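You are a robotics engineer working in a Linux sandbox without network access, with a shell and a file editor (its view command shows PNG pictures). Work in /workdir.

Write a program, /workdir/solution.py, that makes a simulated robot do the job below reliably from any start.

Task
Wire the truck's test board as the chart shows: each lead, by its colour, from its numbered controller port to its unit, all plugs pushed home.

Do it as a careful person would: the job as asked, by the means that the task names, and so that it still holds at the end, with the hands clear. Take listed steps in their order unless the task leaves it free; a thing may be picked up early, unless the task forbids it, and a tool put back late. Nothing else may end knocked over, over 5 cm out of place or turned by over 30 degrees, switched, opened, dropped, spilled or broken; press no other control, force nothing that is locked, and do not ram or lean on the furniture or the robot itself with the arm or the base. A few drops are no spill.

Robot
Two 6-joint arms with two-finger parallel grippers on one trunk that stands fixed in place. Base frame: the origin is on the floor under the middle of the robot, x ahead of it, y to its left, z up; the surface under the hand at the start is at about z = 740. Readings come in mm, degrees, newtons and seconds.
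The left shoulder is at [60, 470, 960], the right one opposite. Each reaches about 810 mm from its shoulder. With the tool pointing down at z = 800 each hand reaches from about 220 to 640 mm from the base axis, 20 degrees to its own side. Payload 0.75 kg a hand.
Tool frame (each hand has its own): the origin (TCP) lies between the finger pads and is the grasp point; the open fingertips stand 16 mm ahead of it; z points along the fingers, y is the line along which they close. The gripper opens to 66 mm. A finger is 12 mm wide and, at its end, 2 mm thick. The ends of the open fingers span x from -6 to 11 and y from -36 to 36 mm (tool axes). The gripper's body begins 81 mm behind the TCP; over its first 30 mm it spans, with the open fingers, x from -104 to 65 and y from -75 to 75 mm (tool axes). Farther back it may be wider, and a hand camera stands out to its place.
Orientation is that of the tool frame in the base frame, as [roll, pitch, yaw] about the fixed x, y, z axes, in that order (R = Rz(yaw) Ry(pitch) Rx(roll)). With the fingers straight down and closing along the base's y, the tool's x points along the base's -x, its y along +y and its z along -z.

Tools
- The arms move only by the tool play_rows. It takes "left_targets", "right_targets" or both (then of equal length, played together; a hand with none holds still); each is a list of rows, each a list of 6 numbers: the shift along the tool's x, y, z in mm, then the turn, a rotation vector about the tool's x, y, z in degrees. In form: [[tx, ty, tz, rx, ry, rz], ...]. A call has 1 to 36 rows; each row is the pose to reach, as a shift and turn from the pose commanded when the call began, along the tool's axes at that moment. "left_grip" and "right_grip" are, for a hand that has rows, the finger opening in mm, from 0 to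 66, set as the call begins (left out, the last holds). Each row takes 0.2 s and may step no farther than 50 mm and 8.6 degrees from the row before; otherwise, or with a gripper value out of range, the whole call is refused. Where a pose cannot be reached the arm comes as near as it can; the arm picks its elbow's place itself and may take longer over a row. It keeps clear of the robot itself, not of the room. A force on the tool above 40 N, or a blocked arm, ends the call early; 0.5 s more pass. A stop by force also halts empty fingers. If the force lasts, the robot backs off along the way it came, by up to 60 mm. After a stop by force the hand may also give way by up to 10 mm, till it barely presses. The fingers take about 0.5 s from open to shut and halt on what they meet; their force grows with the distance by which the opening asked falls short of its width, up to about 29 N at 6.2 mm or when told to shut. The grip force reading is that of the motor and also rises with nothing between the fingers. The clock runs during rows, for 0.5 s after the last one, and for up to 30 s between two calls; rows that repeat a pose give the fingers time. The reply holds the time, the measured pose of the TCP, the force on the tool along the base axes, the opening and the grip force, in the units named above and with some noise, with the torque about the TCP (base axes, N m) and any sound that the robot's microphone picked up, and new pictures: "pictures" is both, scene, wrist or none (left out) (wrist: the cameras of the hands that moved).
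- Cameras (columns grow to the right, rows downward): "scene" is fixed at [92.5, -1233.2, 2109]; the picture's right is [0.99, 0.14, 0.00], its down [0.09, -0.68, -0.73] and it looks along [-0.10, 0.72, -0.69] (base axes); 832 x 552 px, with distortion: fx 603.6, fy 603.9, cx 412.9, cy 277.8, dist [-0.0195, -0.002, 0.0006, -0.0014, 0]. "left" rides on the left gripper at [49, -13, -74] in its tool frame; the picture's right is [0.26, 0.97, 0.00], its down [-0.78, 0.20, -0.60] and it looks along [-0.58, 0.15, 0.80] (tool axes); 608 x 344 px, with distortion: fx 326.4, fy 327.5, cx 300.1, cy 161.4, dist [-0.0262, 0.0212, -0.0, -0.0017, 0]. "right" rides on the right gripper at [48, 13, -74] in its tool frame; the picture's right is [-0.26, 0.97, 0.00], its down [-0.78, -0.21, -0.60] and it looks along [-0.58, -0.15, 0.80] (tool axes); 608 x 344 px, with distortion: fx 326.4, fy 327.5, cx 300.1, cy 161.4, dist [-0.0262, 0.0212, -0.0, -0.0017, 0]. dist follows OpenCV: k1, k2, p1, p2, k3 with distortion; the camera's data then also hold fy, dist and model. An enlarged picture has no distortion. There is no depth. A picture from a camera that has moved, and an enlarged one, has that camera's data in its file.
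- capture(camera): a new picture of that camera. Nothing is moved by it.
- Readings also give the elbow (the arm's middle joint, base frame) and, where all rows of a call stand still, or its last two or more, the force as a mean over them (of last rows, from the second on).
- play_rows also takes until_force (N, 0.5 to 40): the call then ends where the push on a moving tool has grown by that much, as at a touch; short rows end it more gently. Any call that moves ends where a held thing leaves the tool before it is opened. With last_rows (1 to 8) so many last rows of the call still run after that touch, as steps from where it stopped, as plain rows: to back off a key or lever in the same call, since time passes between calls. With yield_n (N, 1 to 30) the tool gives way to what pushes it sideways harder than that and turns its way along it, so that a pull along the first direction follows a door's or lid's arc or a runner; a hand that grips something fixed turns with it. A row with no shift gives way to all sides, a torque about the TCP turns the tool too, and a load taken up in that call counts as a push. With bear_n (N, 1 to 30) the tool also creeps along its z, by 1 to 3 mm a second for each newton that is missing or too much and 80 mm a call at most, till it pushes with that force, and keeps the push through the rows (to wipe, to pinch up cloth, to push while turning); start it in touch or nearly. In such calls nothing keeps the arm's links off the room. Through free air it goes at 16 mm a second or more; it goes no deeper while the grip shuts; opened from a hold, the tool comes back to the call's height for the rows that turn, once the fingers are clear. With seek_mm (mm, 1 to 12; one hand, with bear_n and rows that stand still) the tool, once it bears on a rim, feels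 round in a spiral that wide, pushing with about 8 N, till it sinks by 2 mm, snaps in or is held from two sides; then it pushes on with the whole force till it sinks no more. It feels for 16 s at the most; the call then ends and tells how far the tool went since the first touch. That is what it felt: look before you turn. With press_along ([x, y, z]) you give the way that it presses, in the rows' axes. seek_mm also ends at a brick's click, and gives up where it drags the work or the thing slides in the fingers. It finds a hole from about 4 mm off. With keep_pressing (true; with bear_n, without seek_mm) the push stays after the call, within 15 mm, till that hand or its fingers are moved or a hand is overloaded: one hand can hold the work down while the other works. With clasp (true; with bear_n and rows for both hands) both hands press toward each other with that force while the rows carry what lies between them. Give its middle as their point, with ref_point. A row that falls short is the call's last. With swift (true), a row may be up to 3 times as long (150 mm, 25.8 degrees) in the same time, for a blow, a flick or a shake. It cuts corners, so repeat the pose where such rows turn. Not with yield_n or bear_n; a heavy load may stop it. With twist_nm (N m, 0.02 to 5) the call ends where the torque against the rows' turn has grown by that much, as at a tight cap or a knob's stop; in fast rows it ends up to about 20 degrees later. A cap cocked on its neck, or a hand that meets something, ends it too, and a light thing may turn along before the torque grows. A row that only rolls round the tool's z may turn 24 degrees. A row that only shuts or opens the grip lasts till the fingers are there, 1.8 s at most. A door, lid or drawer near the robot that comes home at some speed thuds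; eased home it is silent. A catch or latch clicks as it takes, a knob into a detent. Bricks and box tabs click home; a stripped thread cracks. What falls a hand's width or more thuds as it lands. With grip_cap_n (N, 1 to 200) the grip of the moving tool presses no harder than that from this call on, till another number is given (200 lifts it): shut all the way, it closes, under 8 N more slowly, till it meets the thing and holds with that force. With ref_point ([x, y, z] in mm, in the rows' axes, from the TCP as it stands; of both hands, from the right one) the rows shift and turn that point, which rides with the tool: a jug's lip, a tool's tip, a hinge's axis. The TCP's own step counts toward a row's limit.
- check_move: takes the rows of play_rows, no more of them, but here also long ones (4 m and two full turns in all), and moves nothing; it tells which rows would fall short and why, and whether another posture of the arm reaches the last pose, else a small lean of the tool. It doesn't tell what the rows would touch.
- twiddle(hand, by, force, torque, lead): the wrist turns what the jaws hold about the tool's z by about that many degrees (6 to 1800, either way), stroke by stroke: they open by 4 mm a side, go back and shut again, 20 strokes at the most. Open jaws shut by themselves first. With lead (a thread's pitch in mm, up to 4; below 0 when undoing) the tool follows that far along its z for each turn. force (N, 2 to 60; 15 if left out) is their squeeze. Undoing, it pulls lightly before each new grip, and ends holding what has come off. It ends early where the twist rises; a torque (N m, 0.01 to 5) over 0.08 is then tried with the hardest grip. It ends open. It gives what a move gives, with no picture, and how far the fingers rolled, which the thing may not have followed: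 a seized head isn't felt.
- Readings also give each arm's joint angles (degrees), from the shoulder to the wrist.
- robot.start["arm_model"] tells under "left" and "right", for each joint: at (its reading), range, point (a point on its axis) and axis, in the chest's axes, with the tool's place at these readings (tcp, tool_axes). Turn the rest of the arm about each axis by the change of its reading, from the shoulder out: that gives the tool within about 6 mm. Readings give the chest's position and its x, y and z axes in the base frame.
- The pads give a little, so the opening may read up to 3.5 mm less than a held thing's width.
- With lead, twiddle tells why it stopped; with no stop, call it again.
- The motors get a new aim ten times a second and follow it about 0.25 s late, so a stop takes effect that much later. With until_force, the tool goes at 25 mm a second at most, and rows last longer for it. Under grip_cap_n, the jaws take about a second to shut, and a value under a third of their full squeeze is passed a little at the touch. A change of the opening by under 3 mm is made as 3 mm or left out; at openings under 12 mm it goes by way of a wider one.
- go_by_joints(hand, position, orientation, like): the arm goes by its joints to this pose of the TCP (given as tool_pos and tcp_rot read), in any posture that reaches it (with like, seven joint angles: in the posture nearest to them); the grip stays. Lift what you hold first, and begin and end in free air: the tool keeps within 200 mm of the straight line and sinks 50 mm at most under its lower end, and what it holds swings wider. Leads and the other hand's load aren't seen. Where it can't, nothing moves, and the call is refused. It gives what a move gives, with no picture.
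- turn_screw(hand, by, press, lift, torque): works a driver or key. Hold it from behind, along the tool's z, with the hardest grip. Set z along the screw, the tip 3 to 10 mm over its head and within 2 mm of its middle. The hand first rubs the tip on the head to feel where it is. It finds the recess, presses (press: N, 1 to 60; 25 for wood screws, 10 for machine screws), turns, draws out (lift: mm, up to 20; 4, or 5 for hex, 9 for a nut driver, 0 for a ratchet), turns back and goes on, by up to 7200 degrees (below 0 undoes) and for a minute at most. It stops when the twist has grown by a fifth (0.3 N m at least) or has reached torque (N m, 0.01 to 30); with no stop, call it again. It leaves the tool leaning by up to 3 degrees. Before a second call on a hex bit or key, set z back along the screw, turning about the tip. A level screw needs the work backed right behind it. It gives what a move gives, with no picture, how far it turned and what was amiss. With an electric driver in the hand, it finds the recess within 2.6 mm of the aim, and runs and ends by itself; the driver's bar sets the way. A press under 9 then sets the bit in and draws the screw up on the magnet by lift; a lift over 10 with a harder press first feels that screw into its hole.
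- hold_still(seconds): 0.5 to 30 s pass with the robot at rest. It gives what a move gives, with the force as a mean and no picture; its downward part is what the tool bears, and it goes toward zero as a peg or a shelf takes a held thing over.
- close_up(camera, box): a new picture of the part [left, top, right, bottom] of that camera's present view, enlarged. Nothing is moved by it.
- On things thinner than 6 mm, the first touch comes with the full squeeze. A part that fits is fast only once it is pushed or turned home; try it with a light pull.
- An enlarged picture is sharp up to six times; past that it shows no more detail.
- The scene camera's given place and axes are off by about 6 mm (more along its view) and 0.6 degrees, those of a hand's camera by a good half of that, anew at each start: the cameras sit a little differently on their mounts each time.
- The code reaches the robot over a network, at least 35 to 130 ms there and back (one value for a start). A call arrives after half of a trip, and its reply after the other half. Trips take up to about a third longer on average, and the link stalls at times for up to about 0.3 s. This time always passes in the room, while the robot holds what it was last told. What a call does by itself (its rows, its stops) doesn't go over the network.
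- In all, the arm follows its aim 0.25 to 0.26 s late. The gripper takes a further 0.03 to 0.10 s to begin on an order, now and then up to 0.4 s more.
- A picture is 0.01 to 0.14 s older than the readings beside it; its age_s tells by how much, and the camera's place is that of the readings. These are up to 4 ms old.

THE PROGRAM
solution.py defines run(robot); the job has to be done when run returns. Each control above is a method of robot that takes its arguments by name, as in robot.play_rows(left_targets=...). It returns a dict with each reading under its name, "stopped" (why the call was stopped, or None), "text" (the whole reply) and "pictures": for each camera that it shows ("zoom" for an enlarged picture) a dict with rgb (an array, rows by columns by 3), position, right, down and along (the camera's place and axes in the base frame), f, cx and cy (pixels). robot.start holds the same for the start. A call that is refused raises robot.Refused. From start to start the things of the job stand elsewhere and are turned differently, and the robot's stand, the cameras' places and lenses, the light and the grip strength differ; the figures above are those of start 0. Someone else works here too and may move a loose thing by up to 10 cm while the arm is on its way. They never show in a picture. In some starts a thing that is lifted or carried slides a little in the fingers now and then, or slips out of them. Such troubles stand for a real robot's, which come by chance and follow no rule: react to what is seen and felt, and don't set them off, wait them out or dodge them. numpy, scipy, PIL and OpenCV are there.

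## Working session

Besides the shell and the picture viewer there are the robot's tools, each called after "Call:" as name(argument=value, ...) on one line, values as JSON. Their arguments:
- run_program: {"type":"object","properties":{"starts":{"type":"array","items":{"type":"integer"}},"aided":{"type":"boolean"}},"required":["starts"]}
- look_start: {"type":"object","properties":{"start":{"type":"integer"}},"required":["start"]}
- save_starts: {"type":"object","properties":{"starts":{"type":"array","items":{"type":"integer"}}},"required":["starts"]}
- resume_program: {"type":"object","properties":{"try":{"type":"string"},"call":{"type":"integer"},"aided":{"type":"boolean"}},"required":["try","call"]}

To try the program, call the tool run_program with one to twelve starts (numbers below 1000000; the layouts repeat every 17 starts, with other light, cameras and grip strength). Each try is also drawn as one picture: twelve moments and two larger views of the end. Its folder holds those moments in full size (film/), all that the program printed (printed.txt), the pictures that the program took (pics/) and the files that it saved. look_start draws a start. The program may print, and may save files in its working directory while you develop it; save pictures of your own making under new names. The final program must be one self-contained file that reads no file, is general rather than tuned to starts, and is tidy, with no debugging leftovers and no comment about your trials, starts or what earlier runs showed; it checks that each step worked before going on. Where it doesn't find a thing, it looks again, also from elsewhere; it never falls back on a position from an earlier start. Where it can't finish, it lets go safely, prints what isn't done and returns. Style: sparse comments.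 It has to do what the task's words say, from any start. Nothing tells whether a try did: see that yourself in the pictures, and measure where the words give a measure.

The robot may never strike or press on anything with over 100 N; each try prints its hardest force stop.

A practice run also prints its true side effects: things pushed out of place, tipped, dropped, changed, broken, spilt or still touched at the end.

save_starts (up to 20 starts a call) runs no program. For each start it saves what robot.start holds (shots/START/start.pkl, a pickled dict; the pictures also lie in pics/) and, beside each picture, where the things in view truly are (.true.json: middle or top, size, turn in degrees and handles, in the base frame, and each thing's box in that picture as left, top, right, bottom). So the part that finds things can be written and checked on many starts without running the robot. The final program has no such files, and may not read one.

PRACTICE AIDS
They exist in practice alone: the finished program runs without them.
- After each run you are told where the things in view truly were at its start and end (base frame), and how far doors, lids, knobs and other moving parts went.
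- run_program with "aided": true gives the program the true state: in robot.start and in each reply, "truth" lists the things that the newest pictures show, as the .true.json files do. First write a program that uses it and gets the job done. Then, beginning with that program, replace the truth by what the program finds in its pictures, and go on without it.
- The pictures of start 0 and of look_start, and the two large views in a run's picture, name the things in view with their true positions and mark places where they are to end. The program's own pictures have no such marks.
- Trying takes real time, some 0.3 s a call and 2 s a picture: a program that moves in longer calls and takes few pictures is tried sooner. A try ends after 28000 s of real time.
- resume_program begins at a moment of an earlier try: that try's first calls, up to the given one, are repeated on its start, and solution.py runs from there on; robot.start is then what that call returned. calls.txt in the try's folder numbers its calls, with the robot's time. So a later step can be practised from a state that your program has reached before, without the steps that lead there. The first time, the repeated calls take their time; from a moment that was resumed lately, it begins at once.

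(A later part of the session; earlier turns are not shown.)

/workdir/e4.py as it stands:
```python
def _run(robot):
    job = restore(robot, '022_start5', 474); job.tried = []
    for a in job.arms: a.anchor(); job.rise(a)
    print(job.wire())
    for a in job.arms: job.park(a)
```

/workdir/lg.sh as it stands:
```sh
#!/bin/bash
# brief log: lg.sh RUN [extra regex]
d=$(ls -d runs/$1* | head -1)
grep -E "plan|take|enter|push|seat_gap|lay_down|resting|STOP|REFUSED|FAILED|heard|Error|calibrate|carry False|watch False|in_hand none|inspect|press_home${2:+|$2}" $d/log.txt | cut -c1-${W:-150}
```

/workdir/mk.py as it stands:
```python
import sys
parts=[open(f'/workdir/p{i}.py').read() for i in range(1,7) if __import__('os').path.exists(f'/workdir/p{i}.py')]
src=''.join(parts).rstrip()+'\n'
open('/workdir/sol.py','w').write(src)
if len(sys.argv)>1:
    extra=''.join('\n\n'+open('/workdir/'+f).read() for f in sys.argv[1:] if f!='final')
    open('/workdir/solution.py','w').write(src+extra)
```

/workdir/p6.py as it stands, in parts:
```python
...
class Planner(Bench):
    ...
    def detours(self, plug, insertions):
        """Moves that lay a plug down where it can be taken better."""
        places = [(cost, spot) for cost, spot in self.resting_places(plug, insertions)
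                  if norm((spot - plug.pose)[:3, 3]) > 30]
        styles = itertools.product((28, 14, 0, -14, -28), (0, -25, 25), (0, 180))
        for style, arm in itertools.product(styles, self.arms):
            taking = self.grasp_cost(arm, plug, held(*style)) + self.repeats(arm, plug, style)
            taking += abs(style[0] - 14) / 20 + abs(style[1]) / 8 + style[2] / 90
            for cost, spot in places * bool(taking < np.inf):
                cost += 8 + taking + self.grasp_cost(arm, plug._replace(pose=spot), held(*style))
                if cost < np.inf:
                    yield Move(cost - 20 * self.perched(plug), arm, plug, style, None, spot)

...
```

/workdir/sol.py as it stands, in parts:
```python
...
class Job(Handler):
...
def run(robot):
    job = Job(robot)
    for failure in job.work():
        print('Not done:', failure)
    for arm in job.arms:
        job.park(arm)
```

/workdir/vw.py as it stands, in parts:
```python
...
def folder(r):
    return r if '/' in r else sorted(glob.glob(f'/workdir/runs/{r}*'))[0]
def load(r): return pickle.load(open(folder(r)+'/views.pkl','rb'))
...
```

Call:
resume_program(try="022_start5", call=474, aided=true)

```text
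start 5: the program ran to its end; ended at 894 s after 12 calls; force stops 0; side effects: none; picture: runs/023_start5/film.png
truly, at the start (base frame, mm): orange lead middle [325.0, 30.0, 743.0]; orange plug middle [336.0, 203.0, 746.0], turned -80.0 degrees; orange plug middle [311.0, -142.0, 746.0], turned -95.0 degrees; yellow lead middle [314.0, -46.0, 743.0]; yellow plug middle [311.0, 127.0, 746.0], turned -73.0 degrees; yellow plug middle [314.0, -218.0, 746.0], turned -103.0 degrees; red lead middle [397.0, 10.0, 743.0]; red plug middle [383.0, 182.0, 746.0], turned -61.0 degrees; red plug middle [409.0, -162.0, 746.0], turned -114.0 degrees; blue lead middle [387.0, -119.0, 743.0]; blue plug middle [366.0, 52.0, 746.0], turned -63.0 degrees; blue plug middle [407.0, -291.0, 746.0], turned -101.0 degrees; test board middle [558.0, -62.0, 768.0], turned -92.0 degrees; printed battery cover middle [430.0, 310.0, 749.0], turned -85.0 degrees
truly, at the end (base frame, mm): orange lead middle [543.0, 42.0, 852.0]; orange plug middle [537.0, 154.0, 785.0], turned 71.0 degrees; orange plug middle [539.0, -80.0, 787.0], turned -165.0 degrees; yellow lead middle [538.0, -46.0, 834.0]; yellow plug middle [541.0, -7.0, 787.0], turned -28.0 degrees; yellow plug middle [477.0, -92.0, 759.0], turned -109.0 degrees; red lead middle [503.0, -108.0, 830.0]; red plug middle [525.0, -191.0, 785.0], turned 91.0 degrees; red plug middle [538.0, -115.0, 787.0], turned -166.0 degrees; blue lead middle [536.0, -172.0, 824.0]; blue plug middle [523.0, -275.0, 785.0], turned -2.0 degrees; blue plug middle [540.0, -44.0, 787.0], turned -80.0 degrees; test board middle [558.0, -62.0, 768.0], turned -92.0 degrees; spares box inner wall middle [316.0, 500.0, 741.0], turned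 to -0.0 degrees (shut 90.0, open 0.0); spares box wall top middle [345.0, 500.0, 741.0], turned to -0.0 degrees (shut 90.0, open 0.0); spares box front wall middle [374.0, 500.0, 741.0], turned to -0.0 degrees (shut 90.0, open 0.0)
truly, parts that move: spares box right front ear turns from 90 (shut) to 0 (open) degrees: -0 at the start, -0 to -0 on the way, -0 at the end; spares box right side turns from 90 (shut) to 0 (open) degrees: -0 at the start, -0 to -0 on the way, -0 at the end; spares box right back ear turns from 90 (shut) to 0 (open) degrees: 0 at the start, 0 to 0 on the way, 0 at the end; spares box inner wall turns from 90 (shut) to 0 (open) degrees: -0 at the start, -0 to -0 on the way, -0 at the end; spares box wall top turns from 90 (shut) to 0 (open) degrees: -0 at the start, -0 to -0 on the way, -0 at the end; spares box front wall turns from 90 (shut) to 0 (open) degrees: -0 at the start, -0 to -0 on the way, -0 at the end
crash
7 seated 1050s cpu 2s
```

```bash
cd /workdir && tail -15 runs/023_start5/log.txt | cut -c1-200
```

```text
    r = f(*a, **k)
  File "solution.py", line 1236, in take
    plug = self.approach(arm, plug, hold)
  File "solution.py", line 1229, in approach
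    plug = self.close_look(arm, plug)
  File "solution.py", line 1608, in g
    r = f(*a, **k)
  File "solution.py", line 1168, in close_look
    view = arm.view(plug.pose[:3, 3], 1.6)
  File "solution.py", line 1558, in view_
    v = _view(self, *a, **k)
  File "solution.py", line 464, in view
    whole = self.link.robot.start['pictures'][self.name]
            ~~~~~~~~~~~~~~~~~~~~~~~~~~~~~~~~~^^^^^^^^^^^
KeyError: 'right'
```

```bash
cd /workdir && python - <<'EOF'
s=open('dev.py').read()
s=s.replace("""    job = Job(robot)
    top, arms""","""    robot.start['pictures'] = pickle.load(open(f"/workdir/shots/{int(folder.split('start')[1]) % 17}/start.pkl", 'rb'))['pictures']
    job = Job(robot)
    top, arms""")
open('dev.py','w').write(s)
EOF
python mk.py dev.py dev2.py e4.py; wc -l sol.py; grep -v find_ runs/023_start5/log.txt | head -8 | cut -c1-200
```

```text
1547 sol.py
[476 v-1] move True l [426.  37. 944.] err [-0.  -0.   0.2]
[478 v-1] move True r [ 419. -190.  928.] err [-0.3  0.9  1.3]
[482 v0] survey yellow(485,-96,750 160 s0.64) []
[482 v0] plan -25.9 r yellow(485,-96,750 160 s0.64) (-14, 0, 0) ->(array([278.,  43.]), 170); 24
[486 v0] move True r [448. -83. 824.] err [-1.  -0.5 -1. ]
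Traceback (most recent call last):
  File "solution.py", line 1675, in run
    _run(robot)
```

Call:
resume_program(try="022_start5", call=474, aided=true)

```text
start 5: the program ran to its end; ended at 1074 s after 111 calls; force stops 0; side effects: none; picture: runs/024_start5/film.png
truly, at the start (base frame, mm): orange lead middle [325.0, 30.0, 743.0]; orange plug middle [336.0, 203.0, 746.0], turned -80.0 degrees; orange plug middle [311.0, -142.0, 746.0], turned -95.0 degrees; yellow lead middle [314.0, -46.0, 743.0]; yellow plug middle [311.0, 127.0, 746.0], turned -73.0 degrees; yellow plug middle [314.0, -218.0, 746.0], turned -103.0 degrees; red lead middle [397.0, 10.0, 743.0]; red plug middle [383.0, 182.0, 746.0], turned -61.0 degrees; red plug middle [409.0, -162.0, 746.0], turned -114.0 degrees; blue lead middle [387.0, -119.0, 743.0]; blue plug middle [366.0, 52.0, 746.0], turned -63.0 degrees; blue plug middle [407.0, -291.0, 746.0], turned -101.0 degrees; test board middle [558.0, -62.0, 768.0], turned -92.0 degrees; printed battery cover middle [430.0, 310.0, 749.0], turned -85.0 degrees
truly, at the end (base frame, mm): orange lead middle [538.0, 39.0, 849.0]; orange plug middle [536.0, 153.0, 785.0], turned 71.0 degrees; orange plug middle [539.0, -80.0, 787.0], turned -165.0 degrees; yellow lead middle [543.0, 55.0, 847.0]; yellow plug middle [541.0, -8.0, 787.0], turned -28.0 degrees; yellow plug middle [533.0, 68.0, 785.0], turned -56.0 degrees; red lead middle [505.0, -107.0, 822.0]; red plug middle [525.0, -191.0, 785.0], turned 92.0 degrees; red plug middle [538.0, -116.0, 787.0], turned -166.0 degrees; blue lead middle [536.0, -172.0, 824.0]; blue plug middle [523.0, -276.0, 785.0], turned -2.0 degrees; blue plug middle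 [540.0, -44.0, 787.0], turned -81.0 degrees; spares box inner wall middle [316.0, 500.0, 741.0], turned to -0.0 degrees (shut 90.0, open 0.0); spares box wall top middle [345.0, 500.0, 741.0], turned to -0.0 degrees (shut 90.0, open 0.0); spares box front wall middle [374.0, 500.0, 741.0], turned to -0.0 degrees (shut 90.0, open 0.0); spares box right front ear middle [375.0, 387.0, 741.0], turned to -0.0 degrees (shut 90.0, open 0.0)
truly, parts that move: spares box right front ear turns from 90 (shut) to 0 (open) degrees: -0 at the start, -0 to -0 on the way, -0 at the end; spares box right side turns from 90 (shut) to 0 (open) degrees: -0 at the start, -0 to -0 on the way, -0 at the end; spares box right back ear turns from 90 (shut) to 0 (open) degrees: 0 at the start, 0 to 0 on the way, 0 at the end; spares box inner wall turns from 90 (shut) to 0 (open) degrees: -0 at the start, -0 to -0 on the way, -0 at the end; spares box wall top turns from 90 (shut) to 0 (open) degrees: -0 at the start, -0 to -0 on the way, -0 at the end; spares box front wall turns from 90 (shut) to 0 (open) degrees: -0 at the start, -0 to -0 on the way, -0 at the end
[]
8 seated 1751s cpu 9s
```

```bash
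cd /workdir; W=150 ./lg.sh 024_start5 "close_look|pinches|touch_down|in_hand" | grep -v heard; python vw.py 024_start5 4 400 1-4 14-25
```

```text
[482 v0] plan -27.3 r yellow(484,-96,751 175 s0.65) (14, 0, 180) ->(array([278.,  43.]), 170); 44
[488 v1] close_look yellow(483,-91,759 -156 s0.71) 0.74/50 0.71/75 true [477.0, -92.0, 759.0] tilt 53
[490 v2] close_look yellow(489,-89,780 177 s0.62) 0.70/55 0.72/84 true [477.0, -92.0, 759.0] tilt 53
[495 v2] take False
[504 v5] plan -23.2 r yellow(484,-96,750 -173 s0.70) (-28, 0, 0) ->(array([278.,  43.]), 170); 44
[509 v6] close_look yellow(480,-91,756 -178 s0.75) 0.90/60 0.91/97 true [477.0, -92.0, 759.0] tilt 53
[511 v7] close_look yellow(483,-90,754 -178 s0.75) 0.93/65 0.92/98 true [477.0, -92.0, 759.0] tilt 53
[519 v9] pinches False
[519 v9] take True
[523 v9] lay_down
[525 v10] plan -13.7 r yellow(425,-3,744 135 s0.89) (17,) ->green; 1
[528 v11] close_look yellow(425,-4,747 124 s0.93) 0.94/63 1.00/96 true [423.0, -6.0, 749.0] tilt 73
[530 v12] close_look yellow(425,-4,746 124 s0.93) 0.94/64 1.00/108 true [423.0, -6.0, 749.0] tilt 73
[536 v13] in_hand [ 4.31 -0.53 14.1 ] slant 28.0 gap 10.8 0.97/89 0.92/87 0.94/85
[536 v13] take True
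[539 v14] in_hand [ 5.3  -0.05 14.47] slant 27.5 gap 10.8 1.00/83 0.23/25 0.99/91
[545 v15] touch_down 3.1
[554 v16] enters True [-0.7  0.  -3.6]
[557 v16] push True 14
[562 v17] seat_gap 0.3 0.77/180 0.95/100 0.94/101 0.94/99 0.92/96 true [533.0, 68.0, 785.0] tilt 2
[567 v18] seat_gap 0.4 0.82/237 0.83/91 0.80/85 0.83/90 0.44/45 true [523.0, -276.0, 785.0] tilt 3
[567 v18] inspect purple 0.43377614071960124
[569 v19] seat_gap 0.0 0.79/221 0.72/78 0.75/81 0.48/49 0.33/36 true [525.0, -191.0, 785.0] tilt 1
[569 v19] inspect red 0.03997743144270771
[571 v20] seat_gap 0.3 0.77/188 0.85/89 0.84/87 0.85/87 0.36/37 true [538.0, -116.0, 787.0] tilt 0
[571 v20] inspect 4 0.31099011297351353
[573 v21] seat_gap 0.1 0.79/183 0.93/98 0.94/99 0.94/97 0.45/47 true [539.0, -80.0, 787.0] tilt 0
[573 v21] inspect 3 0.05011639794633993
[577 v22] seat_gap 0.3 0.79/211 0.97/105 0.95/101 0.97/102 0.33/35 true [540.0, -44.0, 787.0] tilt 2
[577 v22] inspect 2 0.32544531211544836
[579 v23] seat_gap 0.0 0.76/195 0.93/100 0.93/100 0.93/99 0.53/56 true [541.0, -8.0, 787.0] tilt 1
[579 v23] inspect 1 0.02451330243434313
[581 v24] seat_gap 0.1 0.79/196 0.92/98 0.93/99 0.92/98 0.32/34 true [533.0, 68.0, 785.0] tilt 2
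[581 v24] inspect green 0.14780866476473875
[583 v25] seat_gap 0.7 0.88/190 0.91/96 0.92/98 0.90/98 0.42/44 true [536.0, 153.0, 785.0] tilt 0
[583 v25] inspect blue 0.6566685469077811
```

View /workdir/v/a.png

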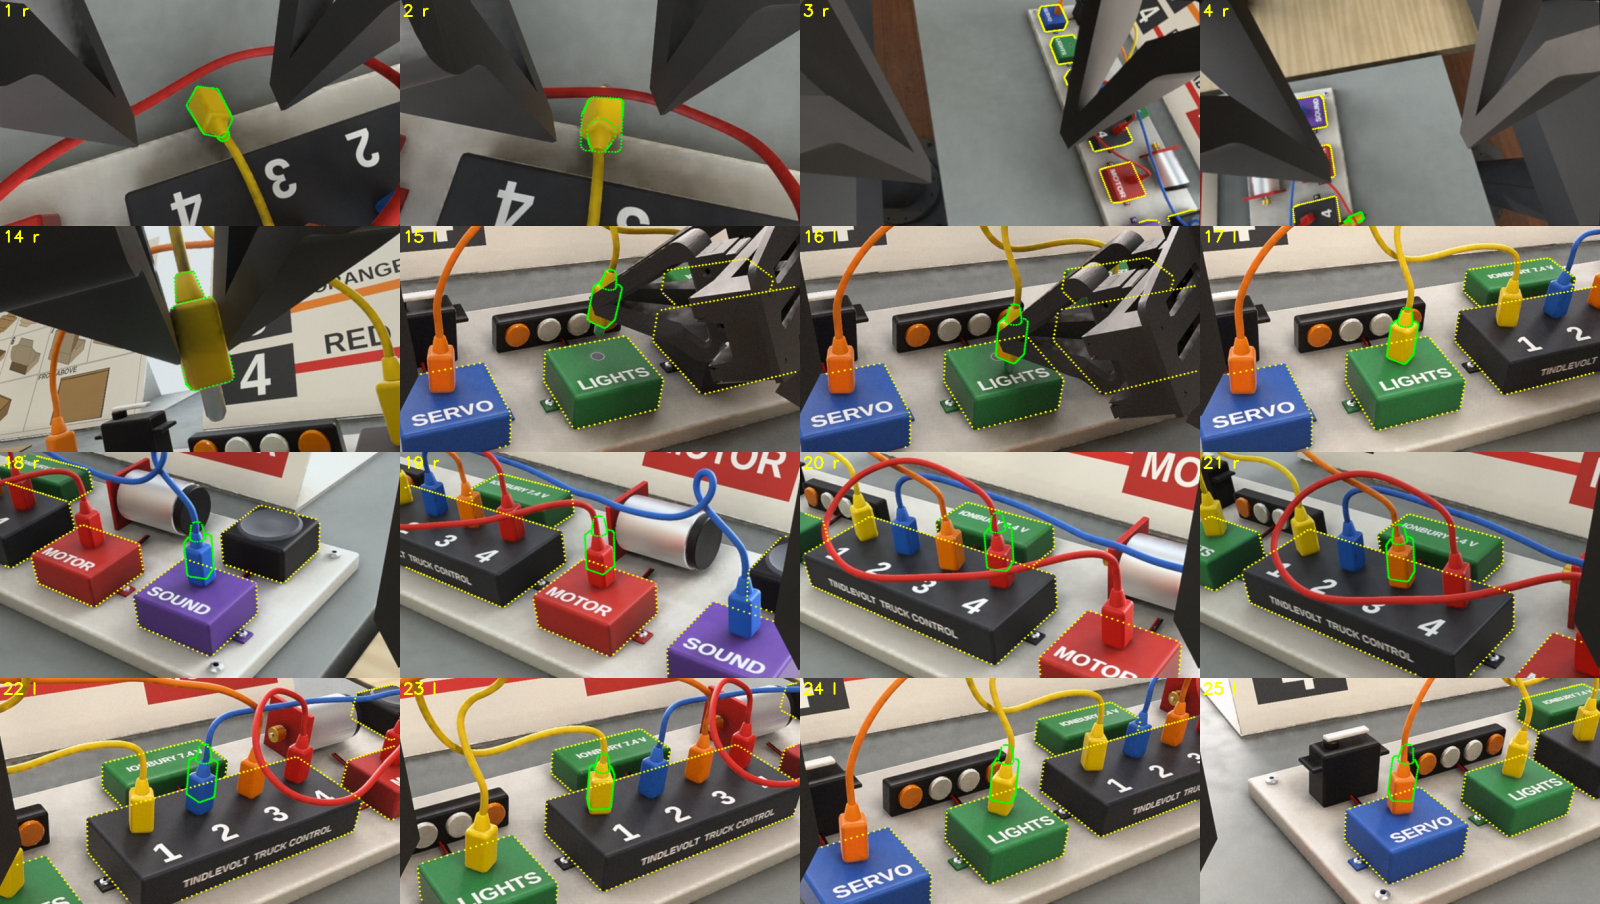

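```bash
cd /workdir && sed -n '/^\[511/,/^\[523 v9\] lay/p' runs/024_start5/log.txt | grep -v find_ | cut -c1-150; sed -i 's|style\[2\] / 90|style[2] / 30|' p6.py; python mk.py dev.py dev2.py
```

```text
[511 v7] close_look yellow(483,-90,754 -178 s0.75) 0.93/65 0.92/98 true [477.0, -92.0, 759.0] tilt 53
[512 v7] move True r [481. -90. 780.] err [ 0.3  1.5 -0.2]
[513 v7] move True r [481. -90. 768.] err [0.3 0.5 0.5]
[514 v7] grip 0 10.8 33.1
[515 v7] move True r [480. -92. 780.] err [-0.5 -0.6 -1.3]
[516 v7] move True r [480. -93. 809.] err [0.2 0.7 0.8]
[518 v8] move True r [480. -92. 845.] err [-0.3 -1.2 -0.9]
[519 v9] pinches False
[519 v9] take True
[520 v9] carry True [ 77.  50.  63. -30.  69.  98.] 10.8
[521 v9] move True r [276.  43. 761.] err [-0.3 -0.1 -0.2]
[522 v9] grip 26 25.9 0.1
[523 v9] move True r [275.  43. 928.] err [-1.4  1.2  0.6]
[523 v9] lay_down
```

Call:
run_program(starts=[18,19,20,21,22,23,24,25,26,27], aided=true)

```text
start 18: the program ran to its end; ended at 891 s after 471 calls; force stops 0; side effects: none; picture: runs/025_start18/film.png
truly, at the start (base frame, mm): orange lead middle [303.0, 84.0, 743.0]; orange plug middle [324.0, -86.0, 746.0], turned -87.0 degrees; yellow plug middle [321.0, 248.0, 746.0], turned -89.0 degrees; red lead middle [386.0, 24.0, 743.0]; red plug middle [370.0, 196.0, 746.0], turned -60.0 degrees; red plug middle [400.0, -148.0, 746.0], turned -113.0 degrees; blue lead middle [298.0, -17.0, 747.0]; blue plug middle [323.0, 155.0, 746.0], turned -35.0 degrees; test board middle [516.0, 96.0, 768.0], turned -90.0 degrees; printed battery cover middle [380.0, 410.0, 749.0], turned -85.0 degrees; spares box right front ear middle [325.0, 487.0, 741.0], turned to -0.0 degrees (shut 90.0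, open 0.0); spares box right side middle [414.0, 487.0, 741.0], turned to -0.0 degrees (shut 90.0, open 0.0); spares box right back ear middle [502.0, 487.0, 741.0], turned to 0.0 degrees (shut 90.0, open 0.0)
truly, at the end (base frame, mm): orange lead middle [478.0, 208.0, 817.0]; orange plug middle [497.0, 78.0, 787.0], turned -15.0 degrees; orange plug middle [486.0, 311.0, 785.0], turned -170.0 degrees; yellow lead middle [507.0, 155.0, 863.0]; yellow plug middle [487.0, 226.0, 785.0], turned -12.0 degrees; yellow plug middle [498.0, 150.0, 786.0], turned 77.0 degrees; red lead middle [507.0, 15.0, 875.0]; red plug middle [499.0, 42.0, 787.0], turned -15.0 degrees; red plug middle [489.0, -34.0, 784.0], turned -166.0 degrees; blue lead middle [498.0, 0.0, 853.0]; blue plug middle [498.0, 114.0, 787.0], turned 166.0 degrees; blue plug middle [490.0, -119.0, 785.0], turned 103.0 degrees; printed battery cover middle [380.0, 410.0, 749.0], turned -85.0 degrees; spares box right front ear middle [325.0, 487.0, 741.0], turned to -0.0 degrees (shut 90.0, open 0.0); trailer wheel middle [465.0, -556.0, 790.0], turned -90.0 degrees; spares box right side middle [414.0, 487.0, 741.0], turned to -0.0 degrees (shut 90.0, open 0.0)
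truly, parts that move: spares box right front ear turns from 90 (shut) to 0 (open) degrees: -0 at the start, -0 to -0 on the way, -0 at the end; spares box right side turns from 90 (shut) to 0 (open) degrees: -0 at the start, -0 to -0 on the way, -0 at the end; spares box right back ear turns from 90 (shut) to 0 (open) degrees: 0 at the start, 0 to 0 on the way, 0 at the end; spares box front wall turns from 90 (shut) to 0 (open) degrees: -0 at the start, -0 to -0 on the way, -0 at the end; spares box right lid wing turns from 90 (shut) to 0 (open) degrees: 0 at the start, 0 to 0 on the way, 0 at the end
8 seated 1628s cpu 42s

start 19: the program ran to its end; ended at 937 s after 493 calls; force stops 0; side effects: none; picture: runs/025_start19/film.png
truly, at the start (base frame, mm): orange lead middle [356.0, 6.0, 743.0]; orange plug middle [344.0, 178.0, 746.0], turned -77.0 degrees; orange plug middle [370.0, -166.0, 746.0], turned -106.0 degrees; yellow lead middle [277.0, -58.0, 743.0]; yellow plug middle [255.0, 113.0, 746.0], turned -73.0 degrees; yellow plug middle [297.0, -230.0, 746.0], turned -102.0 degrees; red lead middle [374.0, 64.0, 743.0]; red plug middle [370.0, 237.0, 746.0], turned -35.0 degrees; red plug middle [378.0, -109.0, 746.0], turned -131.0 degrees; blue lead middle [339.0, -66.0, 743.0]; blue plug middle [341.0, 107.0, 746.0], turned -71.0 degrees; blue plug middle [334.0, -239.0, 746.0], turned -109.0 degrees; test board middle [494.0, 33.0, 768.0], turned -91.0 degrees; printed battery cover middle [380.0, 360.0, 749.0], turned -85.0 degrees
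truly, at the end (base frame, mm): orange lead middle [478.0, 137.0, 852.0]; orange plug middle [472.0, 249.0, 785.0], turned 8.0 degrees; yellow lead middle [482.0, 152.0, 870.0]; yellow plug middle [469.0, 164.0, 785.0], turned -16.0 degrees; yellow plug middle [477.0, 88.0, 787.0], turned -157.0 degrees; red lead middle [482.0, -58.0, 872.0]; red plug middle [475.0, -20.0, 786.0], turned -16.0 degrees; red plug middle [462.0, -96.0, 785.0], turned -169.0 degrees; blue lead middle [451.0, -74.0, 827.0]; blue plug middle [460.0, -181.0, 785.0], turned 9.0 degrees; blue plug middle [476.0, 51.0, 787.0], turned -156.0 degrees; spares box right front ear middle [325.0, 437.0, 741.0], turned to -0.0 degrees (shut 90.0, open 0.0); printed battery cover middle [380.0, 360.0, 749.0], turned -85.0 degrees; spares box front wall middle [325.0, 550.0, 741.0], turned to -0.0 degrees (shut 90.0, open 0.0); spares box inner wall middle [266.0, 550.0, 741.0], turned to -0.0 degrees (shut 90.0, open 0.0); spares box right side middle [414.0, 437.0, 741.0], turned to -0.0 degrees (shut 90.0, open 0.0)
truly, parts that move: spares box right front ear turns from 90 (shut) to 0 (open) degrees: -0 at the start, -0 to -0 on the way, -0 at the end; spares box right side turns from 90 (shut) to 0 (open) degrees: -0 at the start, -0 to -0 on the way, -0 at the end; spares box front wall turns from 90 (shut) to 0 (open) degrees: -0 at the start, -0 to -0 on the way, -0 at the end; spares box inner wall turns from 90 (shut) to 0 (open) degrees: -0 at the start, -0 to -0 on the way, -0 at the end; spares box wall top turns from 90 (shut) to 0 (open) degrees: -0 at the start, -0 to -0 on the way, -0 at the end; spares box right back ear turns from 90 (shut) to 0 (open) degrees: 0 at the start,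 0 to 0 on the way, 0 at the end
8 seated 1606s cpu 46s

start 20: the program ran to its end; ended at 1183 s after 585 calls; force stops 0; side effects: none; picture: runs/025_start20/film.png
truly, at the start (base frame, mm): orange lead middle [343.0, 144.0, 743.0]; orange plug middle [333.0, 316.0, 746.0], turned -77.0 degrees; orange plug middle [352.0, -29.0, 746.0], turned -106.0 degrees; yellow lead middle [325.0, -37.0, 743.0]; yellow plug middle [349.0, -207.0, 746.0], turned -101.0 degrees; red lead middle [408.0, 74.0, 743.0]; red plug middle [371.0, 241.0, 746.0], turned -38.0 degrees; red plug middle [450.0, -93.0, 746.0], turned -80.0 degrees; blue lead middle [419.0, -77.0, 743.0]; blue plug middle [452.0, 92.0, 746.0], turned -83.0 degrees; blue plug middle [384.0, -246.0, 746.0], turned -111.0 degrees; printed battery cover middle [430.0, 360.0, 749.0], turned -85.0 degrees; test board middle [555.0, 52.0, 768.0], turned -89.0 degrees; spares box right front ear middle [375.0, 437.0, 741.0], turned to -0.0 degrees (shut 90.0, open 0.0); spares box right side middle [464.0, 437.0, 741.0], turned to -0.0 degrees (shut 90.0, open 0.0); spares box right back ear middle [552.0, 437.0, 741.0], turned to 0.0 degrees (shut 90.0, open 0.0)
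truly, at the end (base frame, mm): orange lead middle [546.0, 157.0, 846.0]; orange plug middle [524.0, 267.0, 784.0], turned 97.0 degrees; orange plug middle [537.0, 34.0, 786.0], turned 165.0 degrees; yellow lead middle [507.0, 95.0, 816.0]; yellow plug middle [536.0, 106.0, 788.0], turned -15.0 degrees; yellow plug middle [525.0, 182.0, 784.0], turned 86.0 degrees; red lead middle [539.0, 7.0, 809.0]; red plug middle [528.0, -78.0, 785.0], turned -34.0 degrees; red plug middle [537.0, -2.0, 787.0], turned 167.0 degrees; blue lead middle [536.0, -55.0, 851.0]; blue plug middle [536.0, 70.0, 786.0], turned -15.0 degrees; blue plug middle [528.0, -164.0, 785.0], turned 102.0 degrees; spares box right front ear middle [375.0, 437.0, 741.0], turned to -0.0 degrees (shut 90.0, open 0.0); spares box inner wall middle [316.0, 550.0, 741.0], turned to -0.0 degrees (shut 90.0, open 0.0); spares box wall top middle [345.0, 550.0, 741.0], turned to -0.0 degrees (shut 90.0, open 0.0); spares box front wall middle [374.0, 550.0, 741.0], turned to -0.0 degrees (shut 90.0, open 0.0)
truly, parts that move: spares box right front ear turns from 90 (shut) to 0 (open) degrees: -0 at the start, -0 to -0 on the way, -0 at the end; spares box right side turns from 90 (shut) to 0 (open) degrees: -0 at the start, -0 to -0 on the way, -0 at the end; spares box right back ear turns from 90 (shut) to 0 (open) degrees: 0 at the start, 0 to 0 on the way, 0 at the end; spares box right lid wing turns from 90 (shut) to 0 (open) degrees: 0 at the start, 0 to 0 on the way, 0 at the end; spares box inner wall turns from 90 (shut) to 0 (open) degrees: -0 at the start, -0 to -0 on the way, -0 at the end; spares box wall top turns from 90 (shut) to 0 (open) degrees: -0 at the start, -0 to -0 on the way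, -0 at the end; spares box front wall turns from 90 (shut) to 0 (open) degrees: -0 at the start, -0 to -0 on the way, -0 at the end
8 seated 1928s cpu 55s

start 21: the program ran to its end; ended at 910 s after 486 calls; force stops 0; side effects: none; picture: runs/025_start21/film.png
truly, at the start (base frame, mm): orange lead middle [340.0, 28.0, 743.0]; orange plug middle [290.0, 194.0, 746.0], turned -68.0 degrees; orange plug middle [385.0, -138.0, 746.0], turned -75.0 degrees; yellow lead middle [312.0, 50.0, 744.0]; yellow plug middle [329.0, 219.0, 746.0], turned -67.0 degrees; yellow plug middle [299.0, -119.0, 746.0], turned -151.0 degrees; red lead middle [350.0, 94.0, 743.0]; red plug middle [358.0, 266.0, 746.0], turned -36.0 degrees; red plug middle [304.0, -69.0, 746.0], turned -155.0 degrees; blue lead middle [373.0, -41.0, 743.0]; blue plug middle [367.0, 131.0, 746.0], turned -71.0 degrees; blue plug middle [369.0, -213.0, 746.0], turned -105.0 degrees; printed battery cover middle [380.0, 410.0, 749.0], turned -85.0 degrees; spares box right side middle [414.0, 487.0, 741.0], turned to -0.0 degrees (shut 90.0, open 0.0); spares box right back ear middle [502.0, 487.0, 741.0], turned to 0.0 degrees (shut 90.0, open 0.0); spares box right lid wing middle [592.0, 498.0, 741.0], turned to 0.0 degrees (shut 90.0, open 0.0)
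truly, at the end (base frame, mm): orange lead middle [482.0, 177.0, 848.0]; orange plug middle [462.0, 289.0, 784.0], turned 12.0 degrees; orange plug middle [483.0, 56.0, 786.0], turned -161.0 degrees; yellow lead middle [498.0, 182.0, 868.0]; yellow plug middle [466.0, 204.0, 784.0], turned 1.0 degrees; yellow plug middle [480.0, 128.0, 786.0], turned 168.0 degrees; red lead middle [495.0, -27.0, 875.0]; red plug middle [485.0, 21.0, 786.0], turned -12.0 degrees; red plug middle [479.0, -56.0, 785.0], turned -162.0 degrees; blue lead middle [484.0, -32.0, 851.0]; blue plug middle [481.0, 92.0, 787.0], turned -13.0 degrees; blue plug middle [482.0, -141.0, 785.0], turned 95.0 degrees; printed battery cover middle [380.0, 410.0, 749.0], turned -85.0 degrees; spares box right front ear middle [325.0, 487.0, 741.0], turned to -0.0 degrees (shut 90.0, open 0.0); trailer wheel middle [465.0, -556.0, 790.0], turned -90.0 degrees; spares box right side middle [414.0, 487.0, 741.0], turned to -0.0 degrees (shut 90.0, open 0.0)
truly, parts that move: spares box right side turns from 90 (shut) to 0 (open) degrees: -0 at the start, -0 to -0 on the way, -0 at the end; spares box right back ear turns from 90 (shut) to 0 (open) degrees: 0 at the start, 0 to 0 on the way, 0 at the end; spares box right lid wing turns from 90 (shut) to 0 (open) degrees: 0 at the start, 0 to 0 on the way, 0 at the end; spares box front wall turns from 90 (shut) to 0 (open) degrees: -0 at the start, -0 to -0 on the way, -0 at the end; spares box inner wall turns from 90 (shut) to 0 (open) degrees: -0 at the start, -0 to -0 on the way, -0 at the end; spares box right front ear turns from 90 (shut) to 0 (open) degrees: -0 at the start, -0 to -0 on the way, -0 at the end
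8 seated 1560s cpu 45s

start 22: the program ran to its end; ended at 840 s after 461 calls; force stops 0; side effects: none; picture: runs/025_start22/film.png
truly, at the start (base frame, mm): orange lead middle [325.0, 30.0, 743.0]; orange plug middle [336.0, 203.0, 746.0], turned -80.0 degrees; orange plug middle [311.0, -142.0, 746.0], turned -95.0 degrees; yellow lead middle [314.0, -46.0, 743.0]; yellow plug middle [311.0, 127.0, 746.0], turned -73.0 degrees; yellow plug middle [314.0, -218.0, 746.0], turned -103.0 degrees; red lead middle [397.0, 10.0, 743.0]; red plug middle [383.0, 182.0, 746.0], turned -61.0 degrees; red plug middle [409.0, -162.0, 746.0], turned -114.0 degrees; blue lead middle [387.0, -119.0, 743.0]; blue plug middle [366.0, 52.0, 746.0], turned -63.0 degrees; blue plug middle [407.0, -291.0, 746.0], turned -101.0 degrees; printed battery cover middle [430.0, 310.0, 749.0], turned -85.0 degrees; test board middle [558.0, -62.0, 768.0], turned -92.0 degrees; spares box right front ear middle [375.0, 387.0, 741.0], turned to -0.0 degrees (shut 90.0, open 0.0); spares box right side middle [464.0, 387.0, 741.0], turned to -0.0 degrees (shut 90.0, open 0.0)
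truly, at the end (base frame, mm): orange lead middle [545.0, 29.0, 849.0]; orange plug middle [537.0, 154.0, 785.0], turned -16.0 degrees; orange plug middle [539.0, -80.0, 787.0], turned 62.0 degrees; yellow lead middle [543.0, 71.0, 855.0]; yellow plug middle [533.0, 69.0, 785.0], turned -16.0 degrees; yellow plug middle [541.0, -8.0, 786.0], turned -170.0 degrees; red lead middle [516.0, -106.0, 821.0]; red plug middle [525.0, -191.0, 785.0], turned 102.0 degrees; red plug middle [538.0, -116.0, 787.0], turned -169.0 degrees; blue lead middle [535.0, -171.0, 824.0]; blue plug middle [523.0, -276.0, 785.0], turned -2.0 degrees; blue plug middle [540.0, -44.0, 787.0], turned -81.0 degrees; spares box right front ear middle [375.0, 387.0, 741.0], turned to -0.0 degrees (shut 90.0, open 0.0); spares box right side middle [464.0, 387.0, 741.0], turned to -0.0 degrees (shut 90.0, open 0.0); printed battery cover middle [430.0, 310.0, 749.0], turned -85.0 degrees; spares box left front ear middle [375.0, 613.0, 741.0], turned to -0.0 degrees (shut 90.0, open 0.0)
truly, parts that move: spares box right front ear turns from 90 (shut) to 0 (open) degrees: -0 at the start, -0 to -0 on the way, -0 at the end; spares box right side turns from 90 (shut) to 0 (open) degrees: -0 at the start, -0 to -0 on the way, -0 at the end; spares box right back ear turns from 90 (shut) to 0 (open) degrees: 0 at the start, 0 to 0 on the way, 0 at the end; spares box front wall turns from 90 (shut) to 0 (open) degrees: -0 at the start, -0 to -0 on the way, -0 at the end; spares box inner wall turns from 90 (shut) to 0 (open) degrees: -0 at the start, -0 to -0 on the way, -0 at the end; spares box wall top turns from 90 (shut) to 0 (open) degrees: -0 at the start, -0 to -0 on the way, -0 at the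 end; spares box left front ear turns from 90 (shut) to 0 (open) degrees: -0 at the start, -0 to -0 on the way, -0 at the end
8 seated 1565s cpu 43s

start 23: the program ran to its end; ended at 905 s after 470 calls; force stops 0; side effects: none; picture: runs/025_start23/film.png
truly, at the start (base frame, mm): orange lead middle [297.0, 43.0, 743.0]; orange plug middle [305.0, -129.0, 746.0], turned 96.0 degrees; yellow lead middle [317.0, 111.0, 743.0]; yellow plug middle [314.0, -62.0, 746.0], turned 145.0 degrees; red lead middle [387.0, 58.0, 743.0]; red plug middle [386.0, 230.0, 746.0], turned -65.0 degrees; red plug middle [385.0, -115.0, 746.0], turned -119.0 degrees; blue lead middle [342.0, 21.0, 743.0]; blue plug middle [331.0, 193.0, 746.0], turned -69.0 degrees; blue plug middle [353.0, -151.0, 746.0], turned -108.0 degrees; printed battery cover middle [380.0, 410.0, 749.0], turned -85.0 degrees; spares box right side middle [414.0, 487.0, 741.0], turned to -0.0 degrees (shut 90.0, open 0.0); spares box right front ear middle [325.0, 487.0, 741.0], turned to -0.0 degrees (shut 90.0, open 0.0); spares box right back ear middle [502.0, 487.0, 741.0], turned to 0.0 degrees (shut 90.0, open 0.0); test board middle [515.0, 54.0, 768.0], turned -83.0 degrees; spares box right lid wing middle [592.0, 498.0, 741.0], turned to 0.0 degrees (shut 90.0, open 0.0)
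truly, at the end (base frame, mm): orange lead middle [468.0, 161.0, 823.0]; orange plug middle [498.0, 35.0, 787.0], turned -7.0 degrees; orange plug middle [461.0, 264.0, 785.0], turned -161.0 degrees; yellow lead middle [499.0, 125.0, 872.0]; yellow plug middle [471.0, 180.0, 785.0], turned -7.0 degrees; yellow plug middle [490.0, 106.0, 787.0], turned 171.0 degrees; red lead middle [536.0, -48.0, 865.0]; red plug middle [503.0, -1.0, 786.0], turned -9.0 degrees; red plug middle [501.0, -79.0, 785.0], turned -156.0 degrees; blue lead middle [515.0, -51.0, 849.0]; blue plug middle [494.0, 70.0, 786.0], turned -8.0 degrees; blue plug middle [511.0, -163.0, 785.0], turned 100.0 degrees; spares box right front ear middle [325.0, 487.0, 741.0], turned to -0.0 degrees (shut 90.0, open 0.0); printed battery cover middle [380.0, 410.0, 749.0], turned -85.0 degrees; trailer wheel middle [465.0, -556.0, 790.0], turned -90.0 degrees; spares box right side middle [414.0, 487.0, 741.0], turned to -0.0 degrees (shut 90.0, open 0.0)
truly, parts that move: spares box right side turns from 90 (shut) to 0 (open) degrees: -0 at the start, -0 to -0 on the way, -0 at the end; spares box right front ear turns from 90 (shut) to 0 (open) degrees: -0 at the start, -0 to -0 on the way, -0 at the end; spares box right back ear turns from 90 (shut) to 0 (open) degrees: 0 at the start, 0 to 0 on the way, 0 at the end; spares box right lid wing turns from 90 (shut) to 0 (open) degrees: 0 at the start, 0 to 0 on the way, 0 at the end; spares box front wall turns from 90 (shut) to 0 (open) degrees: -0 at the start, -0 to -0 on the way, -0 at the end; spares box inner wall turns from 90 (shut) to 0 (open) degrees: -0 at the start, -0 to -0 on the way, -0 at the end
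8 seated 1605s cpu 42s

start 24: the program ran to its end; ended at 909 s after 492 calls; force stops 0; side effects: none; picture: runs/025_start24/film.png
truly, at the start (base frame, mm): orange lead middle [264.0, 136.0, 743.0]; orange plug middle [237.0, 306.0, 746.0], turned -76.0 degrees; yellow lead middle [266.0, 16.0, 743.0]; yellow plug middle [249.0, 188.0, 746.0], turned -82.0 degrees; yellow plug middle [279.0, -156.0, 746.0], turned -131.0 degrees; red lead middle [345.0, 161.0, 743.0]; red plug middle [329.0, 333.0, 746.0], turned -60.0 degrees; red plug middle [360.0, -11.0, 746.0], turned -113.0 degrees; blue lead middle [405.0, 25.0, 743.0]; blue plug middle [409.0, 198.0, 746.0], turned -73.0 degrees; blue plug middle [399.0, -148.0, 746.0], turned -108.0 degrees; printed battery cover middle [380.0, 460.0, 749.0], turned -85.0 degrees; spares box right side middle [414.0, 537.0, 741.0], turned to -0.0 degrees (shut 90.0, open 0.0); spares box right front ear middle [325.0, 537.0, 741.0], turned to -0.0 degrees (shut 90.0, open 0.0); test board middle [528.0, 91.0, 768.0], turned -85.0 degrees; spares box right back ear middle [502.0, 537.0, 741.0], turned to 0.0 degrees (shut 90.0, open 0.0)
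truly, at the end (base frame, mm): orange lead middle [511.0, 196.0, 848.0]; orange plug middle [482.0, 303.0, 785.0], turned 91.0 degrees; orange plug middle [512.0, 72.0, 788.0], turned 170.0 degrees; yellow lead middle [474.0, 227.0, 822.0]; yellow plug middle [505.0, 144.0, 787.0], turned 80.0 degrees; yellow plug middle [489.0, 219.0, 785.0], turned 170.0 degrees; red lead middle [525.0, -14.0, 875.0]; red plug middle [515.0, 36.0, 787.0], turned -11.0 degrees; red plug middle [511.0, -41.0, 785.0], turned -160.0 degrees; blue lead middle [518.0, -13.0, 852.0]; blue plug middle [508.0, 108.0, 787.0], turned -11.0 degrees; blue plug middle [517.0, -126.0, 785.0], turned -170.0 degrees; trailer wheel middle [465.0, -506.0, 790.0], turned -90.0 degrees; printed battery cover middle [380.0, 460.0, 749.0], turned -85.0 degrees; spares box right front ear middle [325.0, 537.0, 741.0], turned to -0.0 degrees (shut 90.0, open 0.0); spares box right side middle [414.0, 537.0, 741.0], turned to -0.0 degrees (shut 90.0, open 0.0)
truly, parts that move: spares box right side turns from 90 (shut) to 0 (open) degrees: -0 at the start, -0 to -0 on the way, -0 at the end; spares box right front ear turns from 90 (shut) to 0 (open) degrees: -0 at the start, -0 to -0 on the way, -0 at the end; spares box right back ear turns from 90 (shut) to 0 (open) degrees: 0 at the start, 0 to 0 on the way, 0 at the end; spares box front wall turns from 90 (shut) to 0 (open) degrees: -0 at the start, -0 to -0 on the way, -0 at the end; spares box wall top turns from 90 (shut) to 0 (open) degrees: -0 at the start, -0 to -0 on the way, -0 at the end
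8 seated 1709s cpu 44s

start 25: the program ran to its end; ended at 904 s after 496 calls; force stops 0; side effects: none; picture: runs/025_start25/film.png
truly, at the start (base frame, mm): orange lead middle [282.0, 63.0, 743.0]; orange plug middle [255.0, 233.0, 746.0], turned -73.0 degrees; orange plug middle [317.0, -105.0, 746.0], turned -87.0 degrees; yellow lead middle [252.0, -8.0, 743.0]; yellow plug middle [237.0, 164.0, 746.0], turned -76.0 degrees; yellow plug middle [265.0, -181.0, 746.0], turned -104.0 degrees; red lead middle [366.0, 75.0, 743.0]; red plug middle [353.0, 247.0, 746.0], turned -61.0 degrees; red plug middle [378.0, -97.0, 746.0], turned -114.0 degrees; blue lead middle [294.0, -12.0, 744.0]; blue plug middle [312.0, 158.0, 746.0], turned -108.0 degrees; blue plug middle [310.0, -182.0, 746.0], turned -131.0 degrees; printed battery cover middle [380.0, 410.0, 749.0], turned -85.0 degrees; spares box right side middle [414.0, 487.0, 741.0], turned to -0.0 degrees (shut 90.0, open 0.0); test board middle [505.0, 72.0, 768.0], turned -85.0 degrees; spares box right front ear middle [325.0, 487.0, 741.0], turned to -0.0 degrees (shut 90.0, open 0.0)
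truly, at the end (base frame, mm): orange lead middle [461.0, 180.0, 824.0]; orange plug middle [488.0, 53.0, 786.0], turned -10.0 degrees; orange plug middle [458.0, 284.0, 785.0], turned -166.0 degrees; yellow lead middle [451.0, 208.0, 823.0]; yellow plug middle [482.0, 125.0, 787.0], turned 81.0 degrees; yellow plug middle [466.0, 200.0, 785.0], turned 170.0 degrees; red lead middle [505.0, -27.0, 875.0]; red plug middle [492.0, 17.0, 786.0], turned -10.0 degrees; red plug middle [488.0, -60.0, 785.0], turned -160.0 degrees; blue lead middle [497.0, -21.0, 851.0]; blue plug middle [485.0, 89.0, 787.0], turned 78.0 degrees; blue plug middle [496.0, -144.0, 785.0], turned -162.0 degrees; printed battery cover middle [380.0, 410.0, 749.0], turned -85.0 degrees; spares box right front ear middle [325.0, 487.0, 741.0], turned to -0.0 degrees (shut 90.0, open 0.0); trailer wheel middle [465.0, -556.0, 790.0], turned -90.0 degrees; spares box right side middle [414.0, 487.0, 741.0], turned to -0.0 degrees (shut 90.0, open 0.0)
truly, parts that move: spares box right side turns from 90 (shut) to 0 (open) degrees: -0 at the start, -0 to -0 on the way, -0 at the end; spares box right front ear turns from 90 (shut) to 0 (open) degrees: -0 at the start, -0 to -0 on the way, -0 at the end; spares box front wall turns from 90 (shut) to 0 (open) degrees: -0 at the start, -0 to -0 on the way, -0 at the end; spares box right back ear turns from 90 (shut) to 0 (open) degrees: 0 at the start, 0 to 0 on the way, 0 at the end
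8 seated 1649s cpu 47s

start 26: the program ran to its end; ended at 873 s after 459 calls; force stops 0; side effects: none; picture: runs/025_start26/film.png
truly, at the start (base frame, mm): orange lead middle [354.0, -1.0, 743.0]; orange plug middle [344.0, 172.0, 746.0], turned -38.0 degrees; yellow lead middle [324.0, -73.0, 743.0]; yellow plug middle [282.0, 94.0, 746.0], turned -62.0 degrees; yellow plug middle [363.0, -241.0, 746.0], turned -109.0 degrees; red lead middle [396.0, -78.0, 743.0]; red plug middle [377.0, 94.0, 746.0], turned -9.0 degrees; blue lead middle [417.0, -142.0, 743.0]; blue plug middle [401.0, 30.0, 746.0], turned -56.0 degrees; blue plug middle [438.0, -314.0, 746.0], turned -103.0 degrees; printed battery cover middle [430.0, 260.0, 749.0], turned -85.0 degrees; test board middle [571.0, -86.0, 768.0], turned -85.0 degrees; spares box right front ear middle [375.0, 337.0, 741.0], turned to -0.0 degrees (shut 90.0, open 0.0); spares box right side middle [464.0, 337.0, 741.0], turned to -0.0 degrees (shut 90.0, open 0.0); spares box right back ear middle [552.0, 337.0, 741.0], turned to 0.0 degrees (shut 90.0, open 0.0)
truly, at the end (base frame, mm): orange lead middle [537.0, 3.0, 851.0]; orange plug middle [524.0, 126.0, 785.0], turned -9.0 degrees; orange plug middle [554.0, -106.0, 787.0], turned 108.0 degrees; yellow lead middle [548.0, 34.0, 867.0]; yellow plug middle [532.0, 41.0, 785.0], turned 80.0 degrees; yellow plug middle [548.0, -34.0, 787.0], turned -164.0 degrees; red lead middle [577.0, -191.0, 872.0]; red plug middle [558.0, -141.0, 787.0], turned 18.0 degrees; red plug middle [554.0, -218.0, 785.0], turned -174.0 degrees; blue lead middle [545.0, -196.0, 830.0]; blue plug middle [562.0, -303.0, 784.0], turned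 -9.0 degrees; blue plug middle [551.0, -70.0, 787.0], turned -163.0 degrees; spares box inner wall middle [316.0, 450.0, 741.0], turned to -0.0 degrees (shut 90.0, open 0.0); spares box wall top middle [345.0, 450.0, 741.0], turned to -0.0 degrees (shut 90.0, open 0.0); spares box front wall middle [375.0, 450.0, 741.0], turned to -0.0 degrees (shut 90.0, open 0.0); spares box left front ear middle [375.0, 563.0, 741.0], turned to -0.0 degrees (shut 90.0, open 0.0)
truly, parts that move: spares box right front ear turns from 90 (shut) to 0 (open) degrees: -0 at the start, -0 to -0 on the way, -0 at the end; spares box right side turns from 90 (shut) to 0 (open) degrees: -0 at the start, -0 to -0 on the way, -0 at the end; spares box right back ear turns from 90 (shut) to 0 (open) degrees: 0 at the start, 0 to 0 on the way, 0 at the end; spares box inner wall turns from 90 (shut) to 0 (open) degrees: -0 at the start, -0 to -0 on the way, -0 at the end; spares box wall top turns from 90 (shut) to 0 (open) degrees: -0 at the start, -0 to -0 on the way, -0 at the end; spares box front wall turns from 90 (shut) to 0 (open) degrees: -0 at the start, -0 to -0 on the way, -0 at the end; spares box right lid wing turns from 90 (shut) to 0 (open) degrees: 0 at the start, 0 to 0 on the way, 0 at the end; spares box left front ear turns from 90 (shut) to 0 (open) degrees: -0 at the start, -0 to -0 on the way, -0 at the end
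8 seated 1516s cpu 41s

start 27: the program ran to its end; ended at 985 s after 524 calls; force stops 0; side effects: none; picture: runs/025_start27/film.png
truly, at the start (base frame, mm): orange lead middle [440.0, -21.0, 743.0]; orange plug middle [456.0, 151.0, 746.0], turned 101.0 degrees; orange plug middle [420.0, -192.0, 746.0], turned -112.0 degrees; yellow lead middle [277.0, -39.0, 743.0]; yellow plug middle [277.0, 134.0, 746.0], turned -80.0 degrees; yellow plug middle [276.0, -211.0, 746.0], turned -109.0 degrees; red lead middle [454.0, 100.0, 744.0]; red plug middle [442.0, 272.0, 746.0], turned 155.0 degrees; red plug middle [475.0, -71.0, 746.0], turned 39.0 degrees; blue lead middle [419.0, -83.0, 744.0]; blue plug middle [467.0, 82.0, 746.0], turned -106.0 degrees; blue plug middle [383.0, -252.0, 746.0], turned -174.0 degrees; test board middle [578.0, 14.0, 768.0], turned -93.0 degrees; printed battery cover middle [430.0, 360.0, 749.0], turned -85.0 degrees
truly, at the end (base frame, mm): orange lead middle [557.0, 114.0, 851.0]; orange plug middle [559.0, 230.0, 785.0], turned 95.0 degrees; yellow lead middle [557.0, 136.0, 869.0]; yellow plug middle [556.0, 145.0, 785.0], turned -17.0 degrees; yellow plug middle [562.0, 68.0, 787.0], turned -148.0 degrees; red lead middle [533.0, -83.0, 873.0]; red plug middle [543.0, -115.0, 784.0], turned 14.0 degrees; blue lead middle [554.0, -88.0, 852.0]; blue plug middle [540.0, -199.0, 785.0], turned 179.0 degrees; spares box right front ear middle [375.0, 437.0, 741.0], turned to -0.0 degrees (shut 90.0, open 0.0); spares box inner wall middle [316.0, 550.0, 741.0], turned to -0.0 degrees (shut 90.0, open 0.0); spares box wall top middle [345.0, 550.0, 741.0], turned to -0.0 degrees (shut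 90.0, open 0.0); spares box front wall middle [374.0, 550.0, 741.0], turned to -0.0 degrees (shut 90.0, open 0.0); printed battery cover middle [430.0, 360.0, 749.0], turned -85.0 degrees; spares box right side middle [464.0, 437.0, 741.0], turned to -0.0 degrees (shut 90.0, open 0.0); spares box middle [464.0, 550.0, 741.0], turned -90.0 degrees
truly, parts that move: spares box right front ear turns from 90 (shut) to 0 (open) degrees: -0 at the start, -0 to -0 on the way, -0 at the end; spares box right side turns from 90 (shut) to 0 (open) degrees: -0 at the start, -0 to -0 on the way, -0 at the end; spares box right back ear turns from 90 (shut) to 0 (open) degrees: 0 at the start, 0 to 0 on the way, 0 at the end; spares box right lid wing turns from 90 (shut) to 0 (open) degrees: 0 at the start, 0 to 0 on the way, 0 at the end; spares box inner wall turns from 90 (shut) to 0 (open) degrees: -0 at the start, -0 to -0 on the way, -0 at the end; spares box wall top turns from 90 (shut) to 0 (open) degrees: -0 at the start, -0 to -0 on the way, -0 at the end; spares box front wall turns from 90 (shut) to 0 (open) degrees: -0 at the start, -0 to -0 on the way, -0 at the end
8 seated 1814s cpu 45s
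```

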